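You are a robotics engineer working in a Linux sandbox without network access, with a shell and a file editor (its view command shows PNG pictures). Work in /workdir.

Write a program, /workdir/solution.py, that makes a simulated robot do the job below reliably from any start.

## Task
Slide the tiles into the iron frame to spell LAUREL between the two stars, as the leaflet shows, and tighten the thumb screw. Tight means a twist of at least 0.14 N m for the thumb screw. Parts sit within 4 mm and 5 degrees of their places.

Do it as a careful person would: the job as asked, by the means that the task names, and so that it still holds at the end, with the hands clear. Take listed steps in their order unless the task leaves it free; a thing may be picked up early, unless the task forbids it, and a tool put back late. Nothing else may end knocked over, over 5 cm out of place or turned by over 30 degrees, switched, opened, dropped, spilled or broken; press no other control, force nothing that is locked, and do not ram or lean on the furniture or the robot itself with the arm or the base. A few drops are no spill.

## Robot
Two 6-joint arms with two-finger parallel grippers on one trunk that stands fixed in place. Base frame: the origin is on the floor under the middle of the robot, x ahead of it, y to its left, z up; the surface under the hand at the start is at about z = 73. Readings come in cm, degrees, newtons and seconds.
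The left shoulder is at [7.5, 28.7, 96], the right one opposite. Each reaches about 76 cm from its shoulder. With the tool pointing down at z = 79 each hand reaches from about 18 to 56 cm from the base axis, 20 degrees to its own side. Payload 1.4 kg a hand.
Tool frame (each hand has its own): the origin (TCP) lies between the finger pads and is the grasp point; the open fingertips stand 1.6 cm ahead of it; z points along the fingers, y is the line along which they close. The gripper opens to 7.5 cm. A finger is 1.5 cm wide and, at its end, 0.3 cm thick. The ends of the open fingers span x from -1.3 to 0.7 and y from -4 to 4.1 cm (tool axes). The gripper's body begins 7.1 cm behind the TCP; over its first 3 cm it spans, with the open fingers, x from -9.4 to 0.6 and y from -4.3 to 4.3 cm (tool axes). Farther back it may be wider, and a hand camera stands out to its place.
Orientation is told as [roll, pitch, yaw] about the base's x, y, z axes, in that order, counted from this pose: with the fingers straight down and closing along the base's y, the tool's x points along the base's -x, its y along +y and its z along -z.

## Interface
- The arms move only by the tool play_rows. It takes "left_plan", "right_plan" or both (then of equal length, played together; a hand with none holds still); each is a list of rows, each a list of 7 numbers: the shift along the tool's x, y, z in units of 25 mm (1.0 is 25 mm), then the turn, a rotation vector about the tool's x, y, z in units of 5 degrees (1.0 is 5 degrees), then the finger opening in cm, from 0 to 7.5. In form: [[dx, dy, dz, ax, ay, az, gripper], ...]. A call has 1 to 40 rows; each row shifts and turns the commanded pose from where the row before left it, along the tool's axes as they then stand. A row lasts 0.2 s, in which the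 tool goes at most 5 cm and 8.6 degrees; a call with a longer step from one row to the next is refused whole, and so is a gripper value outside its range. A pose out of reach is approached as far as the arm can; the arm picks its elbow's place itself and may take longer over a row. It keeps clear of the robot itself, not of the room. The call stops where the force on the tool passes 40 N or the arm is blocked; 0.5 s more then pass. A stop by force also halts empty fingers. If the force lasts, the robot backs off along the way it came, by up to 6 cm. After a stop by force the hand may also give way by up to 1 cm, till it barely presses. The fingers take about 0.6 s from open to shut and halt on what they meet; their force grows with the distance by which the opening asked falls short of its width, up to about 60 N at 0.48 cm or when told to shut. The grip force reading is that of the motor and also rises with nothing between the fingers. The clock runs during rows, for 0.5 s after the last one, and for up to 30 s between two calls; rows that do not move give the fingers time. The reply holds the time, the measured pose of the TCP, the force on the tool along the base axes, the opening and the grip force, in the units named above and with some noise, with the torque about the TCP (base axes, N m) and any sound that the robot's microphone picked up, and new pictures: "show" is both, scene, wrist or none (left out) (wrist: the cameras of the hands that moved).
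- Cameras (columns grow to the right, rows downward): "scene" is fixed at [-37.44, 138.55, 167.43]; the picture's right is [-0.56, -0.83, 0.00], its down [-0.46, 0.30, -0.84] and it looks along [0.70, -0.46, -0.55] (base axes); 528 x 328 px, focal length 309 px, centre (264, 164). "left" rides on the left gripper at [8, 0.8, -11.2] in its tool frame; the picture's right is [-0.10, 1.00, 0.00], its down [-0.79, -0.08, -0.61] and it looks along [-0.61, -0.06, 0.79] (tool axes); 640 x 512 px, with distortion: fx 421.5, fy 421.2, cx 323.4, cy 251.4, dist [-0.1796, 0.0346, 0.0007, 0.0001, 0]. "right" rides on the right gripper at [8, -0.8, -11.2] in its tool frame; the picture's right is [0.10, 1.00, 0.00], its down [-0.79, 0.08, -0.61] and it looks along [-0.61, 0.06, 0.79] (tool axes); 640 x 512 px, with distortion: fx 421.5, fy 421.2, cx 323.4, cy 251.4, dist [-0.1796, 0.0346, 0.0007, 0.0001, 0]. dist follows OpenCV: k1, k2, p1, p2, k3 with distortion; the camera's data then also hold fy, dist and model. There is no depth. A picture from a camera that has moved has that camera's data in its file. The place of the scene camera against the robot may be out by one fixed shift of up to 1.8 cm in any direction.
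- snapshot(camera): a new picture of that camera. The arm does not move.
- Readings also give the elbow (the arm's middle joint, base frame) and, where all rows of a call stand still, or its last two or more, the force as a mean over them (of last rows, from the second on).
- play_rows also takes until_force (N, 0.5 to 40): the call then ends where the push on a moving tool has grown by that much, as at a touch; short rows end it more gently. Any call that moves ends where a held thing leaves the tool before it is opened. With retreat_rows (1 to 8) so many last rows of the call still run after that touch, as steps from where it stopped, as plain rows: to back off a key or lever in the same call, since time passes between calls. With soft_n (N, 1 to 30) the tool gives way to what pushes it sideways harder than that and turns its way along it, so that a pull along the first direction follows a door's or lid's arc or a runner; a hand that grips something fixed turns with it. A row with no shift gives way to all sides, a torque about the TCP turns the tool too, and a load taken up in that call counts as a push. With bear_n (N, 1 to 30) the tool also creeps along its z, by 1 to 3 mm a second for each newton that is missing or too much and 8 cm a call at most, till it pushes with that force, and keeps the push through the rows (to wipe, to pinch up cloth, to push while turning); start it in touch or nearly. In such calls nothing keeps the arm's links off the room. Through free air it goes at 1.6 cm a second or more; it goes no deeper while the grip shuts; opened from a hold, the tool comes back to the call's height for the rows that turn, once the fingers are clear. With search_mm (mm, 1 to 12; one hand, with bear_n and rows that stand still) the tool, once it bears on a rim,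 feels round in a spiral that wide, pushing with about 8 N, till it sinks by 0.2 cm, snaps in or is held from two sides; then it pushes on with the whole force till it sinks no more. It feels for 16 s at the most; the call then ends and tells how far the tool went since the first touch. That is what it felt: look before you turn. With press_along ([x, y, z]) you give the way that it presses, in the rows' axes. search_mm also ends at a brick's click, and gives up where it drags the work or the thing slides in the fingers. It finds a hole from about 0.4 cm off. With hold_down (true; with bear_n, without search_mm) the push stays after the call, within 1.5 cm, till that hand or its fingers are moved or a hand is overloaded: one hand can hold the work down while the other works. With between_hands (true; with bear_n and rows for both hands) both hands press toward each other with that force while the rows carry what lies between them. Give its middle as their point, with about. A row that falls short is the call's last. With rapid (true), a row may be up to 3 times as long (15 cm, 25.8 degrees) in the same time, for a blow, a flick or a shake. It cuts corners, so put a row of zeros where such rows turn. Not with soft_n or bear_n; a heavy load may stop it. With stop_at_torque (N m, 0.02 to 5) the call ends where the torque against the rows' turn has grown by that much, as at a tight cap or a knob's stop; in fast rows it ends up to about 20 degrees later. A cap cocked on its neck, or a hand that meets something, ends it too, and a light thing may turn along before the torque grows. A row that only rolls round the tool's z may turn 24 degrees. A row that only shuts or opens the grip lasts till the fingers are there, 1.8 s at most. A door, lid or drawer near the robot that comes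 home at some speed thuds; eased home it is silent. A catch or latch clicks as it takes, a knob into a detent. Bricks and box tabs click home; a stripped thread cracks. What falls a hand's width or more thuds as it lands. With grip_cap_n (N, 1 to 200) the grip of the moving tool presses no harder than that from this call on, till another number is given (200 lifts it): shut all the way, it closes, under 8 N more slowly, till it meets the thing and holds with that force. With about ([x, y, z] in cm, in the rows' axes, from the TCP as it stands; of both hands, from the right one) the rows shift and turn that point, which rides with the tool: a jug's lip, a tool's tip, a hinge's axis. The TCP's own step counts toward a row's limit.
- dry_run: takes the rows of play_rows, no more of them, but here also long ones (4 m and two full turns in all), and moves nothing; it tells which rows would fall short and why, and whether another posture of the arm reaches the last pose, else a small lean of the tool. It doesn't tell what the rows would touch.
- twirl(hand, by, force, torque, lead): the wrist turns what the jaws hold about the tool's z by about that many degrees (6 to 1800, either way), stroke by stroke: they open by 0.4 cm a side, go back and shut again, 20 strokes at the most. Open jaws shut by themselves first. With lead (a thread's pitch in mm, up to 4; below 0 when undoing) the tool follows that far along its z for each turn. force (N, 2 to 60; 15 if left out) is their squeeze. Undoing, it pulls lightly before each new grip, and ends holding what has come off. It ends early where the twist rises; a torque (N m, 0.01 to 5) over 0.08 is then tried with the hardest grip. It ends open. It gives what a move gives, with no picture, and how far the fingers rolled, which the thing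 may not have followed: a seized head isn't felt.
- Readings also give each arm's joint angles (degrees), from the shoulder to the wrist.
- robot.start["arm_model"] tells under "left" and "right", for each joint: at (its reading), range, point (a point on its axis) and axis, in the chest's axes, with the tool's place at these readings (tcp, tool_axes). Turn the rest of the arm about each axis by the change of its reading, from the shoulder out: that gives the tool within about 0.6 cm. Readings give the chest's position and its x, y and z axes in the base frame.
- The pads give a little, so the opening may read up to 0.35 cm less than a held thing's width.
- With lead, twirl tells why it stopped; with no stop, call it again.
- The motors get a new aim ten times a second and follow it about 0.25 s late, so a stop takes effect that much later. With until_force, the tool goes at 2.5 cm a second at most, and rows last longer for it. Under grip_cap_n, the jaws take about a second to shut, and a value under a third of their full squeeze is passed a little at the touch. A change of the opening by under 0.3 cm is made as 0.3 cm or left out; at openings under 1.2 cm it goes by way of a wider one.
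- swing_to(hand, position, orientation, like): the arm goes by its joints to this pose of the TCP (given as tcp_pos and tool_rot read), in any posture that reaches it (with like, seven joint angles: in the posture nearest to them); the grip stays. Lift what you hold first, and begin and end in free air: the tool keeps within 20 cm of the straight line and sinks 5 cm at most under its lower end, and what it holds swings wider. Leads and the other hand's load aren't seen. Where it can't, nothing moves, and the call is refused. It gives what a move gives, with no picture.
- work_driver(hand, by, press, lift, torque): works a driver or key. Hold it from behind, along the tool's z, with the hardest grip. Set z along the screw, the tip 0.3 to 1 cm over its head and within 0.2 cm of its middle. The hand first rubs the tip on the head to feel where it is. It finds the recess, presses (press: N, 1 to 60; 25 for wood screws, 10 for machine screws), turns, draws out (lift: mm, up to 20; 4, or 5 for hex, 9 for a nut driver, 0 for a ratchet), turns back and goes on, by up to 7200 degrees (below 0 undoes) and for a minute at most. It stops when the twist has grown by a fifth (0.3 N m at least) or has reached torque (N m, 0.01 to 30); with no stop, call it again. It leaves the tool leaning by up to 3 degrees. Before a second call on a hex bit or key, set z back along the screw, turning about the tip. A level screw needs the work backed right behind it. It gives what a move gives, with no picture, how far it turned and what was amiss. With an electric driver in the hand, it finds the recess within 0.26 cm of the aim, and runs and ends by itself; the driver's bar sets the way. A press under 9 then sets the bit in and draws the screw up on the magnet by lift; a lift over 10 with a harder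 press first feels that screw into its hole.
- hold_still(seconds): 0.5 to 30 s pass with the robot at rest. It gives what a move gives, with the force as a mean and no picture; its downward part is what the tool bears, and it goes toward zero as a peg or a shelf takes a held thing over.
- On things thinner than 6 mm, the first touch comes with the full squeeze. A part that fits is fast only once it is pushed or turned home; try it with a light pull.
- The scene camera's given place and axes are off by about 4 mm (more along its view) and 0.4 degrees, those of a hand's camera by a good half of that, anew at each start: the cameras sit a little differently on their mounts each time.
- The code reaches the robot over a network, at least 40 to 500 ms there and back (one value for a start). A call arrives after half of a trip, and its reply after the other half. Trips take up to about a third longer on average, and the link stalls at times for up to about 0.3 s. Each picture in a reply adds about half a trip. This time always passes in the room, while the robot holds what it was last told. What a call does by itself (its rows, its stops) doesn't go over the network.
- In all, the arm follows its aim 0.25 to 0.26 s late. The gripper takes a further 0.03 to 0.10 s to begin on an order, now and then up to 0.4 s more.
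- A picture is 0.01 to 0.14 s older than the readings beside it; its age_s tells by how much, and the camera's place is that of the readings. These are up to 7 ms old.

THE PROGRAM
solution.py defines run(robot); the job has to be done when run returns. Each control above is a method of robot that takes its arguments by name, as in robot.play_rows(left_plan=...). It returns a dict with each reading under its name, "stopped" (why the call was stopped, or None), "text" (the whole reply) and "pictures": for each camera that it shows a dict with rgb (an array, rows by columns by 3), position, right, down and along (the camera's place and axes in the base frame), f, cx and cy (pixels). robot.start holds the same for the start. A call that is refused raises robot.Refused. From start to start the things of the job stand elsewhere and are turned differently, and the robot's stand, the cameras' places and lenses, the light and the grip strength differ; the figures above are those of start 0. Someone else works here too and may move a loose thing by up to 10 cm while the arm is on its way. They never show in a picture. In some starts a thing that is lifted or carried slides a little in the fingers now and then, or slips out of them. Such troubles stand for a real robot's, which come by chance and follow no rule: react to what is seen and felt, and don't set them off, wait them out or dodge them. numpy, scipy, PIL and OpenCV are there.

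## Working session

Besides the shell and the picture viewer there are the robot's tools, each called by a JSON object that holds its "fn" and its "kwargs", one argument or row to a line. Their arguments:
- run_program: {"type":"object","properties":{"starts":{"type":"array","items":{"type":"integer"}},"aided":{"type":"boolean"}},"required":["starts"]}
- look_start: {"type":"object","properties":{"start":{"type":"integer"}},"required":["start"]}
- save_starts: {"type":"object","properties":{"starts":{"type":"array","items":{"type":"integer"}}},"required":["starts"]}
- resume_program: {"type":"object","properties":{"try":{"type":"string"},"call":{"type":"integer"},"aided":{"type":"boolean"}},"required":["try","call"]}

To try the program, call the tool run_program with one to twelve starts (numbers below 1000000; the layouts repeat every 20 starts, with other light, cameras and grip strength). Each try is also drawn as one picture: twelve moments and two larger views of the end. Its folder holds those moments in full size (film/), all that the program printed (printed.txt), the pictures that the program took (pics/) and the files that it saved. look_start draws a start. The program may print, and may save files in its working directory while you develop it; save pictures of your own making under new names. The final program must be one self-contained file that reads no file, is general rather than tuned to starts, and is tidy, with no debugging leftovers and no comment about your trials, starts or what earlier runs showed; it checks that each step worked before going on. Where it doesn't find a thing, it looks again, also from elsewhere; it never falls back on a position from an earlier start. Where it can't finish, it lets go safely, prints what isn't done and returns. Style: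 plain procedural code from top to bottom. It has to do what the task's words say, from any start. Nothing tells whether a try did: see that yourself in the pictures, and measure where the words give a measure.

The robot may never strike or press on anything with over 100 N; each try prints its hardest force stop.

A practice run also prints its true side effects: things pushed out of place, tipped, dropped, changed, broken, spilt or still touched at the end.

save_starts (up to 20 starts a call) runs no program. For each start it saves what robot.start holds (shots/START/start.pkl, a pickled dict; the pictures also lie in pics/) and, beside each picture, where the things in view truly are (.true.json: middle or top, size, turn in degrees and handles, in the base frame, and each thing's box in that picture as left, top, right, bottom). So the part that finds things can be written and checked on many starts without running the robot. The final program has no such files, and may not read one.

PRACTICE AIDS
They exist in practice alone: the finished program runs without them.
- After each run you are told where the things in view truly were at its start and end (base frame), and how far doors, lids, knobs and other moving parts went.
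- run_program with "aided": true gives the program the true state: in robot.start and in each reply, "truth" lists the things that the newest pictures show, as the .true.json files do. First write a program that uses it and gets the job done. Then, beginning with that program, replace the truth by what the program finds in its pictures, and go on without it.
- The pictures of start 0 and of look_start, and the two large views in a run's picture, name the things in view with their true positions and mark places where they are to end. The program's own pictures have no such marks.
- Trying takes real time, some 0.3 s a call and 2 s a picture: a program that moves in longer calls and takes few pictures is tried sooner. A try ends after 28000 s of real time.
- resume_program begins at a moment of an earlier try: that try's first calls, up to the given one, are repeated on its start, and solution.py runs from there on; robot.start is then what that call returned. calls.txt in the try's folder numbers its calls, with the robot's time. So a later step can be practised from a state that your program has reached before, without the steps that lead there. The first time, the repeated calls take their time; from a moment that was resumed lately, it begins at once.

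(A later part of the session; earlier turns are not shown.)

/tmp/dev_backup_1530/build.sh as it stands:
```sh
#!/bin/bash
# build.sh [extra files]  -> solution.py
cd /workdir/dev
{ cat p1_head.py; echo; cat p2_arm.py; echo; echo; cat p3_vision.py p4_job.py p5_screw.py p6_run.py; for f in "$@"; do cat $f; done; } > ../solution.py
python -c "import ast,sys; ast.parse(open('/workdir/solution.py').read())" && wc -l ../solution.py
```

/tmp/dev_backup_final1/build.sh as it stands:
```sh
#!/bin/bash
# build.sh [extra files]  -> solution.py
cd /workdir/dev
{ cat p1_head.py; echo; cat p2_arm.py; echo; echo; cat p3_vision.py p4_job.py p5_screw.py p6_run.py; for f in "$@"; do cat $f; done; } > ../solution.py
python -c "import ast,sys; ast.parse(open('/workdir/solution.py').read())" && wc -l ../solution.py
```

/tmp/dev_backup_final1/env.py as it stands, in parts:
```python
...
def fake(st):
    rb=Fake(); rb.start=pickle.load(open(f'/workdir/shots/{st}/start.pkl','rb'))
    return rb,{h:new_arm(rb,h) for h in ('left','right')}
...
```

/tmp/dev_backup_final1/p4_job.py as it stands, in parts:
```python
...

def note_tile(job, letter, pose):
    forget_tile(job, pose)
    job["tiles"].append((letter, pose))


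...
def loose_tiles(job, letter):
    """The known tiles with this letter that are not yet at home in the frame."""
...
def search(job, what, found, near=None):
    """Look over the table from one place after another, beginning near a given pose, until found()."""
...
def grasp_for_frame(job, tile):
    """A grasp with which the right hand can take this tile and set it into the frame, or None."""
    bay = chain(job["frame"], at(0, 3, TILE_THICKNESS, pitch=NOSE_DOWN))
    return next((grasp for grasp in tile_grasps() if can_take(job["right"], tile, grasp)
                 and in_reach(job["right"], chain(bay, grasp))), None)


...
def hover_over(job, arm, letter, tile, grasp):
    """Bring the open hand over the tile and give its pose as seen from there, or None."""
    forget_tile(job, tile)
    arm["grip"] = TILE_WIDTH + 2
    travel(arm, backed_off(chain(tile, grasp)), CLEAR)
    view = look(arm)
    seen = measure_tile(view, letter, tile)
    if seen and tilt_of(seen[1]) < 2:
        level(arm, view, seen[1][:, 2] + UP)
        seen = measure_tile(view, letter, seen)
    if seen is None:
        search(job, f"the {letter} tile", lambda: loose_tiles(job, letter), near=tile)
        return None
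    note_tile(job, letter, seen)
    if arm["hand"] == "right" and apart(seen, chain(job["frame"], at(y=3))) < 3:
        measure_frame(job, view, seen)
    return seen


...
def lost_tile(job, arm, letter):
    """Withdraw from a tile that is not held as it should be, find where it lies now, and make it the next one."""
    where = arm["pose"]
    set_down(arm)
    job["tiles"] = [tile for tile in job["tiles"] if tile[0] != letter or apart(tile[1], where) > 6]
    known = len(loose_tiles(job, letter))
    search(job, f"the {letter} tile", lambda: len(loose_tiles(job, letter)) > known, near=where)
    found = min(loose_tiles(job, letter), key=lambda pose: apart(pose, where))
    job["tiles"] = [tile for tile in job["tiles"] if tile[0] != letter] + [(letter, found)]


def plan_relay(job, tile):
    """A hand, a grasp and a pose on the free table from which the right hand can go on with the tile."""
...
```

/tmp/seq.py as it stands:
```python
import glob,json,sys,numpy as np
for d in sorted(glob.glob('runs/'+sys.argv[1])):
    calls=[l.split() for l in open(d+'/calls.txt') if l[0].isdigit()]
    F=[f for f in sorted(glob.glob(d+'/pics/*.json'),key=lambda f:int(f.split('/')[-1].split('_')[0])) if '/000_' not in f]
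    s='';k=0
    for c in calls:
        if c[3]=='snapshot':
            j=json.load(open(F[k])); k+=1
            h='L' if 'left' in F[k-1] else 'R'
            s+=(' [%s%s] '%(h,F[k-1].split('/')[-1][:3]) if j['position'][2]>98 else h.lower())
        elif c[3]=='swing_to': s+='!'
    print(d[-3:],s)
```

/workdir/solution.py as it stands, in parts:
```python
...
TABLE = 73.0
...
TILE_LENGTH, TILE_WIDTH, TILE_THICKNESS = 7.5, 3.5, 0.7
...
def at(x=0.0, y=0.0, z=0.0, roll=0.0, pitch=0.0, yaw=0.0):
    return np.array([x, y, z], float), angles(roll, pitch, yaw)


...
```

View /tmp/m1.png

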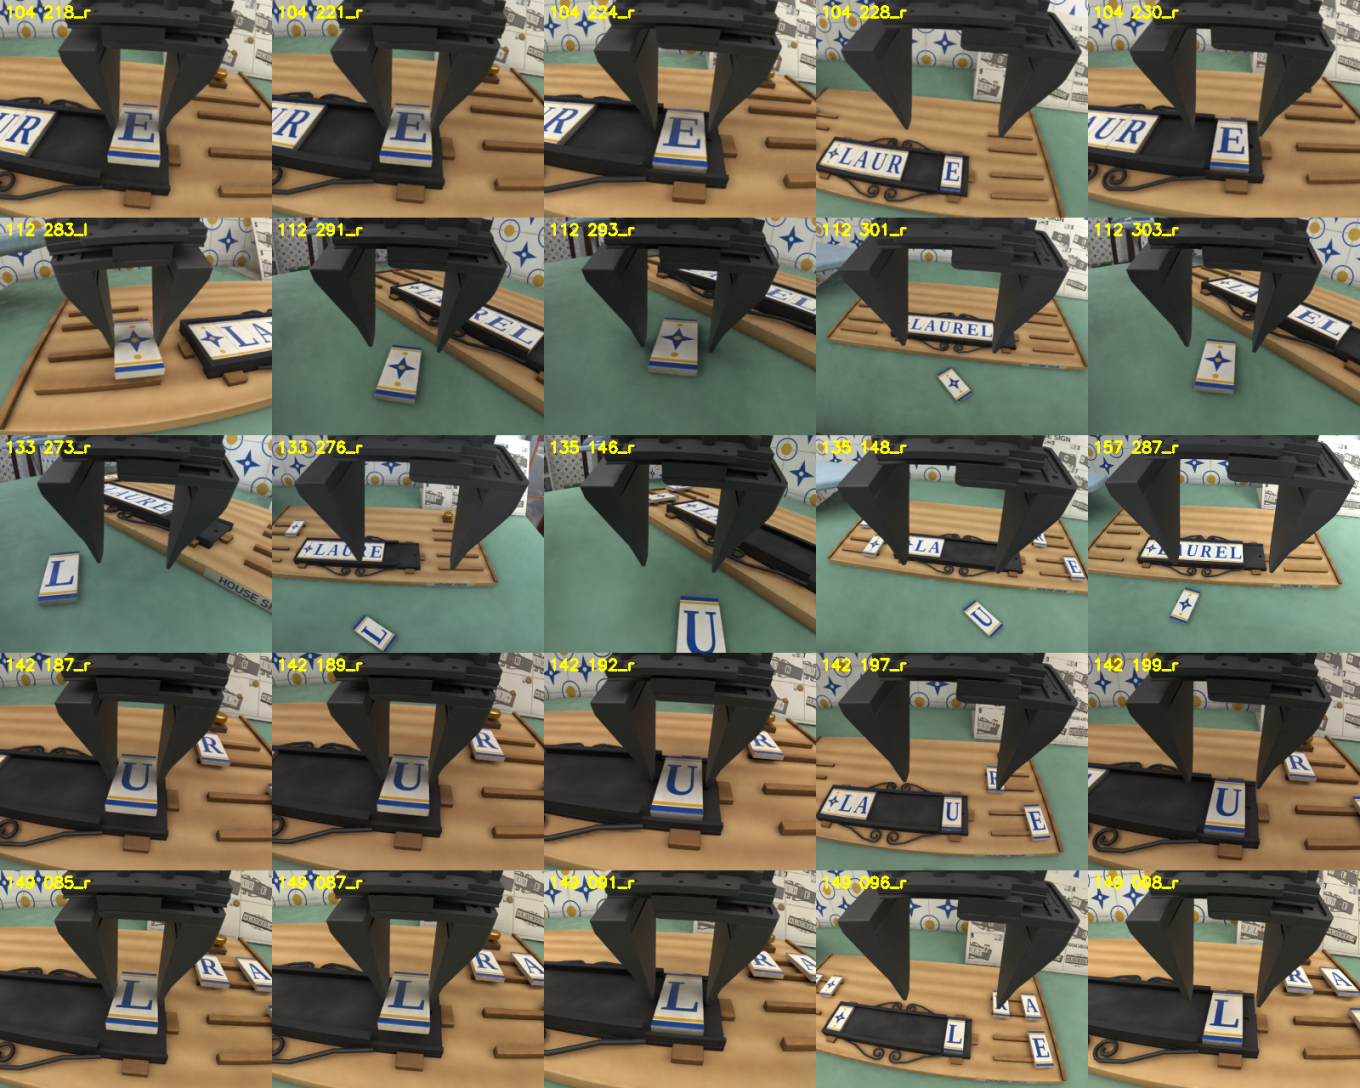

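View /tmp/m.png

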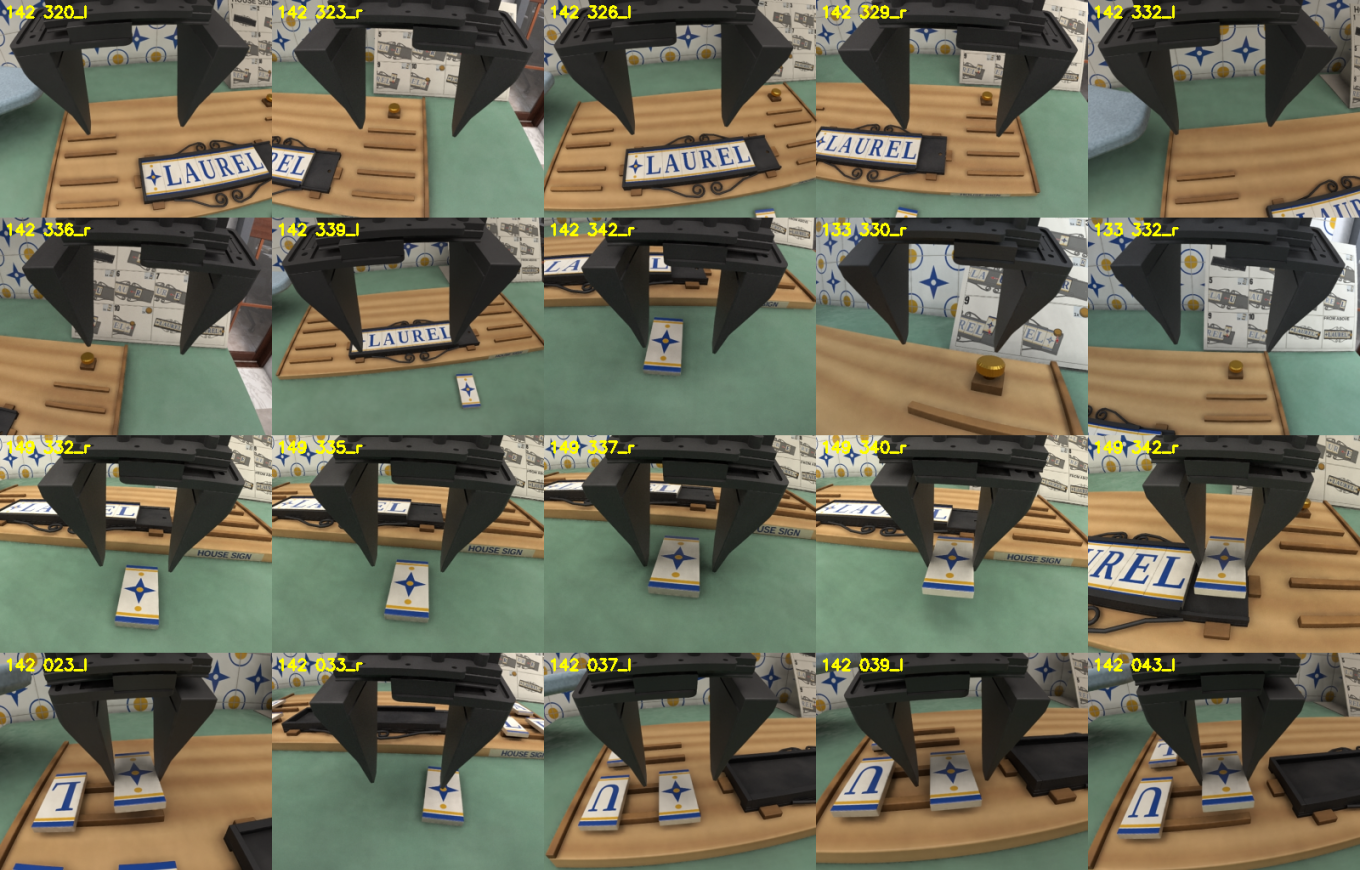

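```bash
cd /workdir/dev && cp ../solution.py /tmp/solution_049.py && python - <<'E'
p='p4_job.py'; s=open(p).read()
s=s.replace('''def note_tile(job, letter, pose):''','''def forget_letter(job, letter):
    job["tiles"] = [tile for tile in job["tiles"] if tile[0] != letter]


def note_tile(job, letter, pose):''')
s=s.replace('''    if seen is None:
        search(job, f"the {letter} tile", lambda: loose_tiles(job, letter), near=tile)''','''    if seen is None:
        forget_letter(job, letter)
        search(job, f"the {letter} tile", lambda: loose_tiles(job, letter), near=tile)''')
s=s.replace('''    job["tiles"] = [tile for tile in job["tiles"] if tile[0] != letter] + [(letter, found)]''','''    forget_letter(job, letter)
    job["tiles"].append((letter, found))''')
open(p,'w').write(s)
E
./build.sh; cat > /tmp/reach.py <<'E'
exec(open('/workdir/dev/env.py').read())
from multiprocessing import Pool
rb,arms=fake(0)
def cell(a):
    x,y=a; job=dict(arms,frame=at(46.9,6-15.2,75.15),tiles=[],screw=None,placed=0)
    z=TABLE+TILE_THICKNESS if x<38 or abs(y-6)>33 else 75.95
    ok=0
    for yaw in range(0,360,45):
        t=at(x,y,z,yaw=yaw)
        if grasp_for_frame(job,t): ok+=1; continue
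        try: plan_relay(job,t); ok+=1
        except Stuck: pass
    return ok
xs=range(22,70,3); ys=range(48,-38,-6)
with Pool(4) as P: R=np.array(P.map(cell,[(x,y) for x in xs for y in ys])).reshape(len(xs),-1)
print('    ',' '.join('%3d'%y for y in ys))
for x,r in list(zip(xs,R))[::-1]: print('%3d '%x,' '.join('%3d'%v for v in r))
E
cd /workdir; time python /tmp/reach.py
```

```text
1409 ../solution.py
      48  42  36  30  24  18  12   6   0  -6 -12 -18 -24 -30 -36
 67    2   2   4   2   4   2   0   0   0   0   0   2   4   2   4
 64    4   4   6   6   6   4   4   4   0   4   4   4   6   6   6
 61    4   6   6   6   6   6   4   4   4   4   4   6   6   6   6
 58    8   8   8   8   8   8   8   6   6   6   8   8   8   8   8
 55    8   8   8   8   8   8   8   8   8   8   8   8   8   8   8
 52    8   8   8   8   8   8   8   8   8   8   8   8   8   8   8
 49    8   8   8   8   8   8   8   8   8   8   8   8   8   8   8
 46    8   8   8   8   8   8   8   8   8   8   8   8   8   8   8
 43    8   8   8   8   8   8   8   8   8   8   8   8   8   8   8
 40    8   8   8   8   8   8   8   8   8   8   8   8   8   8   8
 37    8   8   8   8   8   8   8   8   8   8   8   8   8   8   8
 34    8   8   8   8   8   8   8   8   8   8   8   8   8   8   8
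 31    8   8   8   8   8   8   8   8   8   8   8   8   8   8   8
 28    8   8   8   8   8   8   8   8   8   8   8   8   8   8   8
 25    8   8   8   8   8   8   8   8   8   8   8   8   8   8   8
 22    0   0   0   0   0   0   0   0   0   0   0   0   0   0   0
real	1m8.063s
user	2m6.442s
sys	0m0.069s
```

```bash
cd /workdir && diff /tmp/solution_049.py solution.py; awk 'length>120' solution.py; md5sum solution.py
```

```text
776a777,780
> def forget_letter(job, letter):
>     job["tiles"] = [tile for tile in job["tiles"] if tile[0] != letter]
> 
> 
908a913
>         forget_letter(job, letter)
946c951,952
<     job["tiles"] = [tile for tile in job["tiles"] if tile[0] != letter] + [(letter, found)]
---
>     forget_letter(job, letter)
>     job["tiles"].append((letter, found))
5600067f3005e616a6da023c5397ad50  solution.py
```

{"fn": "run_program", "kwargs": {
  "starts": [200,203,205,207,211,214,216,218,222,232,235,241],
  "aided": false
}}

```text
start 200: the program ran to its end; ended at 1112 s after 627 calls; force stops 0; side effects: none; picture: runs/050_start200/film.png
truly, at the start (base frame, cm): star tile middle [56.1, 27.5, 75.6], turned -88.0 degrees; letter l tile middle [45.4, -15.5, 75.6], turned -93.0 degrees; letter a tile middle [56.1, -22.5, 75.6], turned -89.0 degrees; letter u tile middle [45.4, 34.5, 75.6], turned 88.0 degrees; letter r tile middle [56.1, -15.5, 75.6], turned -92.0 degrees; letter e tile middle [45.4, -22.5, 75.6], turned -87.0 degrees; letter l tile middle [56.1, 34.5, 75.6], turned 91.0 degrees; star tile middle [45.4, 27.5, 75.6], turned -91.0 degrees
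truly, at the end (base frame, cm): star tile middle [46.9, 19.0, 75.5], turned -90.0 degrees; letter l tile middle [46.9, 15.5, 75.5], turned -90.0 degrees; letter a tile middle [46.9, 12.0, 75.5], turned -90.0 degrees; letter u tile middle [46.9, 8.5, 75.5], turned -90.0 degrees; letter r tile middle [46.9, 5.0, 75.5], turned -90.0 degrees; letter e tile middle [46.9, 1.5, 75.5], turned -90.0 degrees; letter l tile middle [46.8, -2.0, 75.5], turned -90.0 degrees; star tile middle [46.8, -5.5, 75.5], turned -90.0 degrees; iron frame middle [46.9, 6.1, 75.3], turned -90.0 degrees; tile work board middle [55.4, 6.0, 74.2], turned -90.0 degrees
Done: the tiles are in the frame and the thumb screw is tight.

start 203: the program ran to its end; ended at 802 s after 405 calls; force stops 0; side effects: none; picture: runs/050_start203/film.png
truly, at the start (base frame, cm): star tile middle [56.1, 27.5, 75.6], turned -88.0 degrees; letter l tile middle [45.4, -15.5, 75.6], turned -93.0 degrees; letter a tile middle [56.1, -22.5, 75.6], turned -89.0 degrees; letter u tile middle [45.4, 34.5, 75.6], turned 88.0 degrees; letter r tile middle [56.1, -15.5, 75.6], turned -92.0 degrees; letter e tile middle [45.4, -22.5, 75.6], turned -87.0 degrees; letter l tile middle [56.1, 34.5, 75.6], turned 91.0 degrees; star tile middle [45.4, 27.5, 75.6], turned -91.0 degrees; thumb screw middle [64.4, -19.0, 76.1], turned -90.0 degrees; iron frame middle [46.9, 6.0, 75.3], turned -90.0 degrees; tile work board middle [55.4, 6.0, 74.2], turned -90.0 degrees
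truly, at the end (base frame, cm): star tile middle [46.9, 19.0, 75.5], turned -90.0 degrees; letter l tile middle [46.9, 15.5, 75.5], turned -90.0 degrees; letter a tile middle [46.9, 12.0, 75.5], turned -90.0 degrees; letter u tile middle [46.9, 8.5, 75.5], turned -90.0 degrees; letter r tile middle [46.8, 5.0, 75.5], turned -90.0 degrees; letter e tile middle [46.8, 1.5, 75.5], turned -90.0 degrees; letter l tile middle [46.9, -2.0, 75.5], turned -90.0 degrees; star tile middle [46.8, -5.7, 75.5], turned -90.0 degrees; thumb screw middle [46.8, -8.1, 75.8], turned -53.0 degrees; iron frame middle [46.9, 6.0, 75.3], turned -90.0 degrees; tile work board middle [55.4, 6.0, 74.2], turned -90.0 degrees
Done: the tiles are in the frame and the thumb screw is tight.

start 205: the program ran to its end; ended at 772 s after 387 calls; force stops 0; side effects: none; picture: runs/050_start205/film.png
truly, at the start (base frame, cm): star tile middle [56.1, 27.5, 75.6], turned -88.0 degrees; letter l tile middle [45.4, -15.5, 75.6], turned -93.0 degrees; letter a tile middle [56.1, -22.5, 75.6], turned -89.0 degrees; letter u tile middle [45.4, 34.5, 75.6], turned 88.0 degrees; letter r tile middle [56.1, -15.5, 75.6], turned -92.0 degrees; letter e tile middle [45.4, -22.5, 75.6], turned -87.0 degrees; letter l tile middle [56.1, 34.5, 75.6], turned 91.0 degrees; star tile middle [45.4, 27.5, 75.6], turned -91.0 degrees; thumb screw middle [64.4, -19.0, 76.1], turned -90.0 degrees; iron frame middle [46.9, 6.0, 75.3], turned -90.0 degrees; tile work board middle [55.4, 6.0, 74.2], turned -90.0 degrees
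truly, at the end (base frame, cm): star tile middle [46.9, 19.0, 75.5], turned -90.0 degrees; letter l tile middle [47.0, 15.5, 75.5], turned -90.0 degrees; letter a tile middle [46.9, 12.0, 75.5], turned -90.0 degrees; letter u tile middle [46.9, 8.5, 75.5], turned -90.0 degrees; letter r tile middle [46.9, 5.0, 75.5], turned -90.0 degrees; letter e tile middle [46.9, 1.5, 75.5], turned -90.0 degrees; letter l tile middle [46.9, -2.0, 75.5], turned -90.0 degrees; star tile middle [46.8, -5.6, 75.5], turned -90.0 degrees; thumb screw middle [46.9, -8.1, 75.8], turned -71.0 degrees; iron frame middle [46.9, 6.0, 75.3], turned -90.0 degrees; tile work board middle [55.4, 6.0, 74.2], turned -90.0 degrees
Done: the tiles are in the frame and the thumb screw is tight.

start 207: the program ran to its end; ended at 757 s after 401 calls; force stops 0; side effects: none; picture: runs/050_start207/film.png
truly, at the start (base frame, cm): star tile middle [56.1, 32.5, 75.6], turned -88.0 degrees; letter l tile middle [45.4, -10.5, 75.6], turned -93.0 degrees; letter a tile middle [56.1, -17.5, 75.6], turned -89.0 degrees; letter u tile middle [45.4, 39.5, 75.6], turned 88.0 degrees; letter r tile middle [56.1, -10.5, 75.6], turned -92.0 degrees; letter e tile middle [45.4, -17.5, 75.6], turned -87.0 degrees; letter l tile middle [56.1, 39.5, 75.6], turned 91.0 degrees; star tile middle [45.4, 32.5, 75.6], turned -91.0 degrees; iron frame middle [46.9, 11.0, 75.3], turned -90.0 degrees; tile work board middle [55.4, 11.0, 74.2], turned -90.0 degrees
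truly, at the end (base frame, cm): star tile middle [46.8, -0.5, 75.5], turned -90.0 degrees; letter l tile middle [46.9, 20.5, 75.5], turned -90.0 degrees; letter a tile middle [46.9, 17.0, 75.5], turned -90.0 degrees; letter u tile middle [46.9, 13.5, 75.5], turned -90.0 degrees; letter r tile middle [46.9, 10.0, 75.5], turned -90.0 degrees; letter e tile middle [46.9, 6.5, 75.5], turned -90.0 degrees; letter l tile middle [46.9, 3.0, 75.5], turned -90.0 degrees; star tile middle [46.9, 24.0, 75.5], turned -90.0 degrees; thumb screw middle [46.9, -3.1, 75.8], turned -68.0 degrees; iron frame middle [46.9, 11.0, 75.3], turned -90.0 degrees; tile work board middle [55.4, 11.0, 74.2], turned -90.0 degrees
Done: the tiles are in the frame and the thumb screw is tight.

start 211: the program ran to its end; ended at 819 s after 385 calls; force stops 0; side effects: none; picture: runs/050_start211/film.png
truly, at the start (base frame, cm): star tile middle [56.1, 27.5, 75.6], turned -88.0 degrees; letter l tile middle [45.4, -15.5, 75.6], turned -93.0 degrees; letter a tile middle [56.1, -22.5, 75.6], turned -89.0 degrees; letter u tile middle [45.4, 34.5, 75.6], turned 88.0 degrees; letter r tile middle [56.1, -15.5, 75.6], turned -92.0 degrees; letter e tile middle [45.4, -22.5, 75.6], turned -87.0 degrees; letter l tile middle [56.1, 34.5, 75.6], turned 91.0 degrees; star tile middle [45.4, 27.5, 75.6], turned -91.0 degrees; thumb screw middle [64.4, -19.0, 76.1], turned -90.0 degrees; iron frame middle [46.9, 6.0, 75.3], turned -90.0 degrees; tile work board middle [55.4, 6.0, 74.2], turned -90.0 degrees
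truly, at the end (base frame, cm): star tile middle [46.9, 18.9, 75.5], turned -90.0 degrees; letter l tile middle [46.9, 15.4, 75.5], turned -90.0 degrees; letter a tile middle [46.9, 11.9, 75.5], turned -90.0 degrees; letter u tile middle [46.9, 8.4, 75.5], turned -90.0 degrees; letter r tile middle [46.9, 4.9, 75.5], turned -90.0 degrees; letter e tile middle [46.8, 1.4, 75.5], turned -90.0 degrees; letter l tile middle [46.9, -2.1, 75.5], turned -90.0 degrees; star tile middle [46.9, -5.6, 75.5], turned -90.0 degrees; thumb screw middle [46.8, -8.0, 75.8], turned -71.0 degrees; iron frame middle [46.9, 6.1, 75.3], turned -90.0 degrees; tile work board middle [55.4, 6.0, 74.2], turned -90.0 degrees
Done: the tiles are in the frame and the thumb screw is tight.

start 214: the program ran to its end; ended at 704 s after 425 calls; force stops 0; side effects: none; picture: runs/050_start214/film.png
truly, at the start (base frame, cm): star tile middle [56.1, 27.5, 75.6], turned -88.0 degrees; letter l tile middle [45.4, -15.5, 75.6], turned -93.0 degrees; letter a tile middle [56.1, -22.5, 75.6], turned -89.0 degrees; letter u tile middle [45.4, 34.5, 75.6], turned 88.0 degrees; letter r tile middle [56.1, -15.5, 75.6], turned -92.0 degrees; letter e tile middle [45.4, -22.5, 75.6], turned -87.0 degrees; letter l tile middle [56.1, 34.5, 75.6], turned 91.0 degrees; star tile middle [45.4, 27.5, 75.6], turned -91.0 degrees; iron frame middle [46.9, 6.0, 75.3], turned -90.0 degrees; tile work board middle [55.4, 6.0, 74.2], turned -90.0 degrees
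truly, at the end (base frame, cm): star tile middle [46.8, -5.7, 75.5], turned -90.0 degrees; letter l tile middle [46.9, 15.5, 75.5], turned -90.0 degrees; letter a tile middle [46.9, 12.0, 75.5], turned -90.0 degrees; letter u tile middle [46.8, 8.5, 75.5], turned -90.0 degrees; letter r tile middle [46.8, 5.0, 75.5], turned -90.0 degrees; letter e tile middle [46.8, 1.5, 75.5], turned -90.0 degrees; letter l tile middle [46.8, -2.0, 75.5], turned -90.0 degrees; star tile middle [46.9, 19.0, 75.5], turned -90.0 degrees; iron frame middle [46.8, 6.0, 75.3], turned -90.0 degrees; tile work board middle [55.4, 6.0, 74.2], turned -90.0 degrees
Done: the tiles are in the frame and the thumb screw is tight.

start 216: the program ran to its end; ended at 717 s after 395 calls; force stops 0; side effects: none; picture: runs/050_start216/film.png
truly, at the start (base frame, cm): star tile middle [56.1, 32.5, 75.6], turned -88.0 degrees; letter l tile middle [45.4, -10.5, 75.6], turned -93.0 degrees; letter a tile middle [56.1, -17.5, 75.6], turned -89.0 degrees; letter u tile middle [45.4, 39.5, 75.6], turned 88.0 degrees; letter r tile middle [56.1, -10.5, 75.6], turned -92.0 degrees; letter e tile middle [45.4, -17.5, 75.6], turned -87.0 degrees; letter l tile middle [56.1, 39.5, 75.6], turned 91.0 degrees; star tile middle [45.4, 32.5, 75.6], turned -91.0 degrees; thumb screw middle [64.4, -14.0, 76.1], turned -90.0 degrees
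truly, at the end (base frame, cm): star tile middle [46.8, -0.5, 75.5], turned -90.0 degrees; letter l tile middle [46.9, 20.5, 75.5], turned -90.0 degrees; letter a tile middle [46.9, 17.0, 75.5], turned -90.0 degrees; letter u tile middle [46.9, 13.5, 75.5], turned -90.0 degrees; letter r tile middle [46.9, 10.0, 75.5], turned -90.0 degrees; letter e tile middle [46.8, 6.5, 75.5], turned -90.0 degrees; letter l tile middle [46.8, 3.0, 75.5], turned -90.0 degrees; star tile middle [46.9, 24.0, 75.5], turned -90.0 degrees; thumb screw middle [46.9, -3.1, 75.8], turned -70.0 degrees; iron frame middle [46.9, 11.0, 75.3], turned -90.0 degrees; tile work board middle [55.4, 11.0, 74.2], turned -90.0 degrees
Done: the tiles are in the frame and the thumb screw is tight.

start 218: the program ran to its end; ended at 811 s after 375 calls; force stops 0; side effects: none; picture: runs/050_start218/film.png
truly, at the start (base frame, cm): star tile middle [56.1, 32.5, 75.6], turned -88.0 degrees; letter l tile middle [45.4, -10.5, 75.6], turned -93.0 degrees; letter a tile middle [56.1, -17.5, 75.6], turned -89.0 degrees; letter u tile middle [45.4, 39.5, 75.6], turned 88.0 degrees; letter r tile middle [56.1, -10.5, 75.6], turned -92.0 degrees; letter e tile middle [45.4, -17.5, 75.6], turned -87.0 degrees; letter l tile middle [56.1, 39.5, 75.6], turned 91.0 degrees; star tile middle [45.4, 32.5, 75.6], turned -91.0 degrees; thumb screw middle [64.4, -14.0, 76.1], turned -90.0 degrees
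truly, at the end (base frame, cm): star tile middle [46.8, -0.7, 75.5], turned -90.0 degrees; letter l tile middle [46.9, 20.5, 75.5], turned -90.0 degrees; letter a tile middle [46.9, 17.0, 75.5], turned -90.0 degrees; letter u tile middle [46.9, 13.5, 75.5], turned -90.0 degrees; letter r tile middle [46.9, 10.0, 75.5], turned -90.0 degrees; letter e tile middle [46.9, 6.5, 75.5], turned -90.0 degrees; letter l tile middle [46.9, 3.0, 75.5], turned -90.0 degrees; star tile middle [47.0, 24.0, 75.5], turned -90.0 degrees; thumb screw middle [46.9, -3.1, 75.8], turned -68.0 degrees; iron frame middle [46.9, 11.0, 75.3], turned -90.0 degrees; tile work board middle [55.4, 11.0, 74.2], turned -90.0 degrees
Done: the tiles are in the frame and the thumb screw is tight.

start 222: the program ran to its end; ended at 854 s after 381 calls; force stops 0; side effects: none; picture: runs/050_start222/film.png
truly, at the start (base frame, cm): star tile middle [56.1, 27.5, 75.6], turned -88.0 degrees; letter l tile middle [45.4, -15.5, 75.6], turned -93.0 degrees; letter a tile middle [56.1, -22.5, 75.6], turned -89.0 degrees; letter u tile middle [45.4, 34.5, 75.6], turned 88.0 degrees; letter r tile middle [56.1, -15.5, 75.6], turned -92.0 degrees; letter e tile middle [45.4, -22.5, 75.6], turned -87.0 degrees; letter l tile middle [56.1, 34.5, 75.6], turned 91.0 degrees; star tile middle [45.4, 27.5, 75.6], turned -91.0 degrees; thumb screw middle [64.4, -19.0, 76.1], turned -90.0 degrees; iron frame middle [46.9, 6.0, 75.3], turned -90.0 degrees; tile work board middle [55.4, 6.0, 74.2], turned -90.0 degrees
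truly, at the end (base frame, cm): star tile middle [46.9, 19.0, 75.5], turned -90.0 degrees; letter l tile middle [46.9, 15.5, 75.5], turned -90.0 degrees; letter a tile middle [46.9, 12.0, 75.5], turned -90.0 degrees; letter u tile middle [46.9, 8.5, 75.5], turned -90.0 degrees; letter r tile middle [46.9, 5.0, 75.5], turned -90.0 degrees; letter e tile middle [46.9, 1.5, 75.5], turned -90.0 degrees; letter l tile middle [46.9, -2.0, 75.5], turned -90.0 degrees; star tile middle [46.9, -5.5, 75.5], turned -90.0 degrees; thumb screw middle [46.9, -8.1, 75.8], turned 170.0 degrees; iron frame middle [46.9, 6.0, 75.3], turned -90.0 degrees; tile work board middle [55.4, 6.0, 74.2], turned -90.0 degrees
Done: the tiles are in the frame and the thumb screw is tight.

start 232: the program ran to its end; ended at 678 s after 359 calls; force stops 0; side effects: none; picture: runs/050_start232/film.png
truly, at the start (base frame, cm): star tile middle [56.1, 22.5, 75.6], turned -88.0 degrees; letter l tile middle [45.4, -20.5, 75.6], turned -93.0 degrees; letter a tile middle [56.1, -27.5, 75.6], turned -89.0 degrees; letter u tile middle [45.4, 29.5, 75.6], turned 88.0 degrees; letter r tile middle [56.1, -20.5, 75.6], turned -92.0 degrees; letter e tile middle [45.4, -27.5, 75.6], turned -87.0 degrees; letter l tile middle [56.1, 29.5, 75.6], turned 91.0 degrees; star tile middle [45.4, 22.5, 75.6], turned -91.0 degrees; thumb screw middle [64.4, -24.0, 76.1], turned -90.0 degrees
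truly, at the end (base frame, cm): star tile middle [46.9, 14.0, 75.5], turned -90.0 degrees; letter l tile middle [46.9, 10.5, 75.5], turned -90.0 degrees; letter a tile middle [46.9, 7.0, 75.5], turned -90.0 degrees; letter u tile middle [46.9, 3.5, 75.5], turned -90.0 degrees; letter r tile middle [46.9, 0.0, 75.5], turned -90.0 degrees; letter e tile middle [46.9, -3.5, 75.5], turned -90.0 degrees; letter l tile middle [46.9, -7.0, 75.5], turned -90.0 degrees; star tile middle [46.8, -10.5, 75.5], turned -90.0 degrees; iron frame middle [46.9, 1.0, 75.3], turned -90.0 degrees; tile work board middle [55.4, 1.0, 74.2], turned -90.0 degrees
Done: the tiles are in the frame and the thumb screw is tight.

start 235: the program ran to its end; ended at 736 s after 382 calls; force stops 0; side effects: none; picture: runs/050_start235/film.png
truly, at the start (base frame, cm): star tile middle [56.1, 22.5, 75.6], turned -88.0 degrees; letter l tile middle [45.4, -20.5, 75.6], turned -93.0 degrees; letter a tile middle [56.1, -27.5, 75.6], turned -89.0 degrees; letter u tile middle [45.4, 29.5, 75.6], turned 88.0 degrees; letter r tile middle [56.1, -20.5, 75.6], turned -92.0 degrees; letter e tile middle [45.4, -27.5, 75.6], turned -87.0 degrees; letter l tile middle [56.1, 29.5, 75.6], turned 91.0 degrees; star tile middle [45.4, 22.5, 75.6], turned -91.0 degrees; iron frame middle [46.9, 1.0, 75.3], turned -90.0 degrees; tile work board middle [55.4, 1.0, 74.2], turned -90.0 degrees
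truly, at the end (base frame, cm): star tile middle [46.9, 14.0, 75.5], turned -90.0 degrees; letter l tile middle [46.9, 10.5, 75.5], turned -90.0 degrees; letter a tile middle [46.9, 7.0, 75.5], turned -90.0 degrees; letter u tile middle [46.9, 3.5, 75.5], turned -90.0 degrees; letter r tile middle [46.9, 0.0, 75.5], turned -90.0 degrees; letter e tile middle [46.9, -3.5, 75.5], turned -90.0 degrees; letter l tile middle [46.9, -7.0, 75.5], turned -90.0 degrees; star tile middle [46.8, -10.7, 75.5], turned -90.0 degrees; thumb screw middle [46.9, -13.1, 75.8], turned -73.0 degrees; iron frame middle [46.9, 1.0, 75.3], turned -90.0 degrees; tile work board middle [55.4, 1.0, 74.2], turned -90.0 degrees
Done: the tiles are in the frame and the thumb screw is tight.

start 241: the program ran to its end; ended at 707 s after 380 calls; force stops 0; side effects: none; picture: runs/050_start241/film.png
truly, at the start (base frame, cm): star tile middle [56.1, 32.5, 75.6], turned -88.0 degrees; letter l tile middle [45.4, -10.5, 75.6], turned -93.0 degrees; letter a tile middle [56.1, -17.5, 75.6], turned -89.0 degrees; letter u tile middle [45.4, 39.5, 75.6], turned 88.0 degrees; letter r tile middle [56.1, -10.5, 75.6], turned -92.0 degrees; letter e tile middle [45.4, -17.5, 75.6], turned -87.0 degrees; letter l tile middle [56.1, 39.5, 75.6], turned 91.0 degrees; star tile middle [45.4, 32.5, 75.6], turned -91.0 degrees; iron frame middle [46.9, 11.0, 75.3], turned -90.0 degrees; tile work board middle [55.4, 11.0, 74.2], turned -90.0 degrees
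truly, at the end (base frame, cm): star tile middle [46.8, -0.5, 75.5], turned -90.0 degrees; letter l tile middle [46.9, 20.5, 75.5], turned -90.0 degrees; letter a tile middle [46.9, 17.0, 75.5], turned -90.0 degrees; letter u tile middle [46.9, 13.5, 75.5], turned -90.0 degrees; letter r tile middle [46.8, 10.0, 75.5], turned -90.0 degrees; letter e tile middle [46.9, 6.5, 75.5], turned -90.0 degrees; letter l tile middle [46.8, 3.0, 75.5], turned -90.0 degrees; star tile middle [46.9, 24.0, 75.5], turned -90.0 degrees; thumb screw middle [46.8, -3.1, 75.8], turned -72.0 degrees; iron frame middle [46.9, 11.0, 75.3], turned -90.0 degrees; tile work board middle [55.4, 11.0, 74.2], turned -90.0 degrees
Done: the tiles are in the frame and the thumb screw is tight.
```

```bash
cd /workdir && cp solution.py /tmp/solution_050.py && python /tmp/seq.py '050_*'; for n in 222 203 205 200; do echo $n; tail -28 runs/050_start$n/calls.txt | awk '{printf "%s:%s ", $2, substr($4,1,2)}'; echo; done; python - <<'E'
import cv2,glob,numpy as np
ims=[]
for d in sorted(glob.glob('runs/050_*')):
    f=sorted(glob.glob(d+'/pics/*.png'),key=lambda f:int(f.split('/')[-1].split('_')[0]))[-1]
    im=cv2.imread(f)[80:360,160:480].copy(); im=((im/255.)**0.75*255).astype(np.uint8)
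    cv2.putText(im,d[-3:],(5,25),0,0.9,(0,255,255),2); ims.append(im)
cv2.imwrite('/tmp/m.png',np.vstack([np.hstack(ims[i:i+4]) for i in range(0,12,4)]))
E
```

```text
200 !! [L004]  [R007]  [L010]  [R014] lllrrrrrrrrrrllrrrrrrrrllrrrrrrrrrllllrrrrrrrrrrrrrrrrrrrrrrrrr [L232] lllrrrrrrrlllrrrrrrrrrrrrrrrrrrrrrrrrrrrrrrrrrrrrrrrrrrrrrrrrrrrrrrrrrrrrrrrrrrrrrrrrrrrrrrrrrrrrrrrrrrrrrrrrrrrrrrrrrrrrrrrrrrrrrrrrrrrrrrrrrrrrrrrrrrrrrrrrrrrrrr!rrrrrrrrrrrrrrrrrr!
203 !! [L004]  [R007]  [L009]  [R013] lllrrrrrrrrrrrllrrrrrrrrrrrrrrrrrrlllrrrrrrrrrrrrrrrrrrrrrrrr [L221]  [R225]  [L228] lllllrrrrrrrrlllrrrrrrrrrrrrrrr! [R326] rrrrrrrrrrrrrrrrrrrrrr!rrrrrrrrrrrrrrr!
205 !! [L004]  [R007]  [L009]  [R013] lllr [R036] rrrrrrrrrrllrrrrrrrrllrrrrrrrrrrlllrrrrrrrrrrrrrrrrrrrrrrrrrr [L235]  [R239]  [L242] llllrrrrrrrrlllllrrrrrrrrrrrrrrrrrrrrrrrr!rrrrrrrrrrrrrrrrrrr!
207 !! [L004]  [R007]  [L009]  [R013] llllrrrrrrrrrlllrrrrrrrrrllrrrrrrrrrrrrlllllrrrrrrrr [L194]  [R198]  [L201]  [R204]  [L208]  [R211] rrrrrrrrrrrrrrrrrrlllllr [R285] rrrrrrrlllrrrrrrrrrrrrrrrrrrr!rrrrrrrrrrrrrrrrrrrr!
211 !! [L004]  [R007]  [L010]  [R014] lllrrrrrrrrrrrllrrrrrrrrrrrrrrrrrrrlllrrrrrrrrrrrrrrrrrrrrrrrrrr [L232]  [R235]  [L238] llllr [R259] rrrrrrrlllrrrrrrrrr [R318] rrrrrrrrrrrrr!rrrrrrrrrrrrrrrrrrrrr!
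214 !! [L004]  [R007]  [L009]  [R013] lllrrrrrrrrrllrrrrrrrrllrrrrrrrrrlllrrrrrrrrrrrrrrrrrrrrrrrrlllrrrrrrr [L255] lllrrrrrrrrrrr [R299] rrrrrrrrrrrrrrrrrrrrrrrrrrrrrrrrrrrrrr!rrrrrrrrrrrrrrrrrrrrrrr!
216 !! [L004]  [R007]  [L009]  [R013] lllrrrrrrrrlllrrrrrrrrllrrrrrrrrllllllrrrrrrrrrrrrrrrrrrrrrrrrrrrrllllrrrrrrr [L272]  [R275]  [L279]  [R282]  [L285] lllllrrrrrrrrrrrrrrrrrrrrr!rrrrrrrrrrrrrrrrrrrrrr!
218 !! [L004]  [R007]  [L010]  [R014] lllrrrrrrrrlllrrrrrrrrrrllrrrrrrrrrrlllllrrrrrrrrrrrrrrrrrrrrrrrrrllllrrrrrrr [L275]  [R278]  [L282] lllrrrrrrrrrrrrrrrrrrr!rrrrrrrrrrrrrrrrrrrr!
222 !! [L004]  [R007]  [L009]  [R013] lllrrrrrrrrrllrrrrrrrrllrrrrrrrrrlllrrrrrrrrrrrrrrrrrrrrrrrrrr [L227] lllrrrrrrrrrlllrrrrrrrrrrrr! [R316] rrrrrrrrrrrrrr!rrrrrrrrrrrrrrrrrrrr!
232 !! [L004]  [R007]  [L009]  [R013] lllrrrrrrrrrrrrrrrrrrrrrrrrrrrrrrrlllrrrrrrrrrrrrrrrrrrrrrrrrlllllrrrrrrrlllrrrrrrrrrrrrrrrrrrrrrr!rrrrrrrrrrrrrrrrrrr!
235 !! [L004]  [R007]  [L009]  [R013] lllrrrrrrrrrrrrrrrrrrrrrrrrrrrrrrrrllllrrrrrrrrrrrrrrrrrrrrrrrr [L226] lllrrrrrrrrlllrrrrrrrrrrrrrrrrrrrrrrrrrrrrrr!rrrrrrrrrrrrrrrrrrrr!
241 !! [L004]  [R007]  [L009]  [R013] lllrrrrrrrrlllrrrrrrrrrllrrrrrrrrrllllllrrrrrrrr [L183] rrrrrrrrrrrrrrrrrlllrrrrrrr [L270]  [R273]  [L277] lllrrrrrrrrrrrrrrrrrrrrrr!rrrrrrrrrrrrrrrrrrrr!
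222
796.9:pl 797.3:sn 798.8:pl 799.2:sn 800.6:pl 801.0:sn 802.5:pl 802.9:sn 805.0:pl 813.7:pl 815.4:pl 820.6:pl 821.0:sn 823.0:pl 823.4:sn 825.7:pl 834.7:pl 835.9:sw 837.1:pl 838.5:pl 839.8:pl 841.1:pl 842.7:pl 844.1:pl 845.4:pl 847.2:pl 849.1:pl 853.6:pl 
203
743.4:sn 744.6:pl 744.8:sn 746.8:pl 753.5:pl 755.0:pl 760.0:pl 760.2:sn 762.2:pl 768.7:pl 770.2:pl 775.3:pl 775.5:sn 777.4:pl 784.0:pl 784.9:sw 785.9:pl 787.0:pl 788.1:pl 789.2:pl 790.3:pl 791.4:pl 792.5:pl 793.6:pl 794.7:pl 796.2:pl 797.9:pl 802.0:pl 
205
723.4:sn 724.7:pl 724.9:sn 726.2:pl 726.5:sn 728.4:pl 735.3:pl 736.9:pl 742.0:pl 742.2:sn 743.6:pl 743.8:sn 745.1:pl 745.4:sn 747.5:pl 754.5:pl 755.4:sw 756.5:pl 757.6:pl 758.8:pl 759.9:pl 761.0:pl 762.2:pl 763.3:pl 764.4:pl 765.9:pl 767.7:pl 771.8:pl 
200
1059.9:pl 1060.2:sn 1062.5:pl 1069.3:pl 1071.0:pl 1076.2:pl 1076.7:sn 1078.2:pl 1078.7:sn 1080.3:pl 1080.6:sn 1082.2:pl 1082.6:sn 1084.7:pl 1091.2:pl 1092.3:sw 1093.6:pl 1094.8:pl 1096.2:pl 1097.6:pl 1098.8:pl 1100.1:pl 1101.4:pl 1102.7:pl 1104.0:pl 1105.7:pl 1107.6:pl 1111.9:pl 
```

View /tmp/m.png

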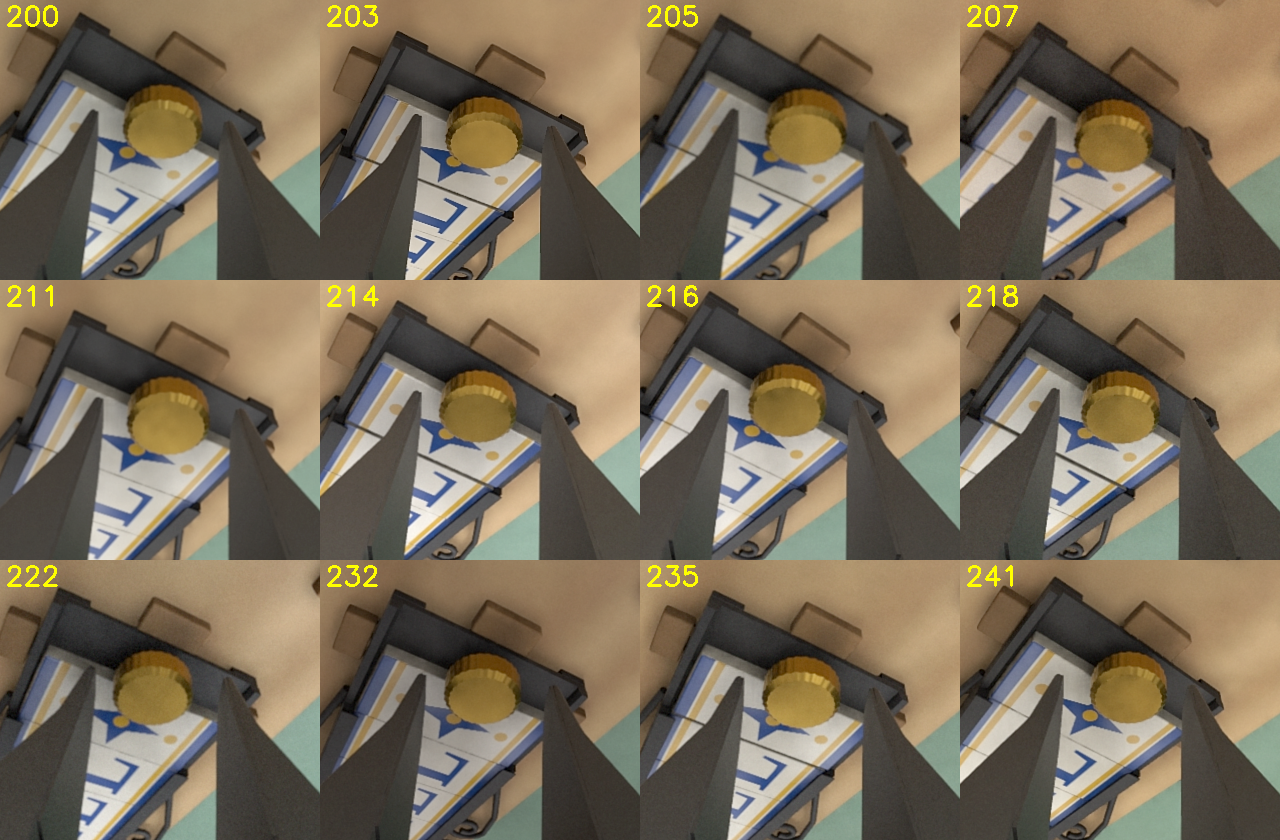

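```bash
cd /workdir; md5sum solution.py /tmp/solution_050.py; cat /tmp/around.py; ls runs | tail -15; python /tmp/seq.py '050_start203' ; python /tmp/seq.py '050_start222'; python /tmp/seq.py '050_start200'
```

```text
5600067f3005e616a6da023c5397ad50  solution.py
5600067f3005e616a6da023c5397ad50  /tmp/solution_050.py
import cv2,glob,sys,numpy as np
ims=[]
for a in sys.argv[1:]:
    d,n,b,c=a.split(':'); F=sorted([f for f in glob.glob(f'runs/{d}/pics/*.png')],key=lambda f:int(f.split('/')[-1].split('_')[0]))
    k=[i for i,f in enumerate(F) if int(f.split('/')[-1].split('_')[0])>=int(n)][0]
    for f in F[k-int(b):k+int(c)+1]:
        im=cv2.resize(cv2.imread(f)[::-1,::-1],None,fx=.5,fy=.5,interpolation=cv2.INTER_AREA); cv2.putText(im,d[-3:]+' '+f.split('/')[-1][:5],(5,20),0,0.6,(0,255,255),2); ims.append(im)
while len(ims)%5: ims.append(ims[0]*0)
cv2.imwrite('/tmp/m.png',np.vstack([np.hstack(ims[i:i+5]) for i in range(0,len(ims),5)]))
049_start149
049_start150
049_start157
050_start200
050_start203
050_start205
050_start207
050_start211
050_start214
050_start216
050_start218
050_start222
050_start232
050_start235
050_start241
203 !! [L004]  [R007]  [L009]  [R013] lllrrrrrrrrrrrllrrrrrrrrrrrrrrrrrrlllrrrrrrrrrrrrrrrrrrrrrrrr [L221]  [R225]  [L228] lllllrrrrrrrrlllrrrrrrrrrrrrrrr! [R326] rrrrrrrrrrrrrrrrrrrrrr!rrrrrrrrrrrrrrr!
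222 !! [L004]  [R007]  [L009]  [R013] lllrrrrrrrrrllrrrrrrrrllrrrrrrrrrlllrrrrrrrrrrrrrrrrrrrrrrrrrr [L227] lllrrrrrrrrrlllrrrrrrrrrrrr! [R316] rrrrrrrrrrrrrr!rrrrrrrrrrrrrrrrrrrr!
200 !! [L004]  [R007]  [L010]  [R014] lllrrrrrrrrrrllrrrrrrrrllrrrrrrrrrllllrrrrrrrrrrrrrrrrrrrrrrrrr [L232] lllrrrrrrrlllrrrrrrrrrrrrrrrrrrrrrrrrrrrrrrrrrrrrrrrrrrrrrrrrrrrrrrrrrrrrrrrrrrrrrrrrrrrrrrrrrrrrrrrrrrrrrrrrrrrrrrrrrrrrrrrrrrrrrrrrrrrrrrrrrrrrrrrrrrrrrrrrrrrrrr!rrrrrrrrrrrrrrrrrr!
```

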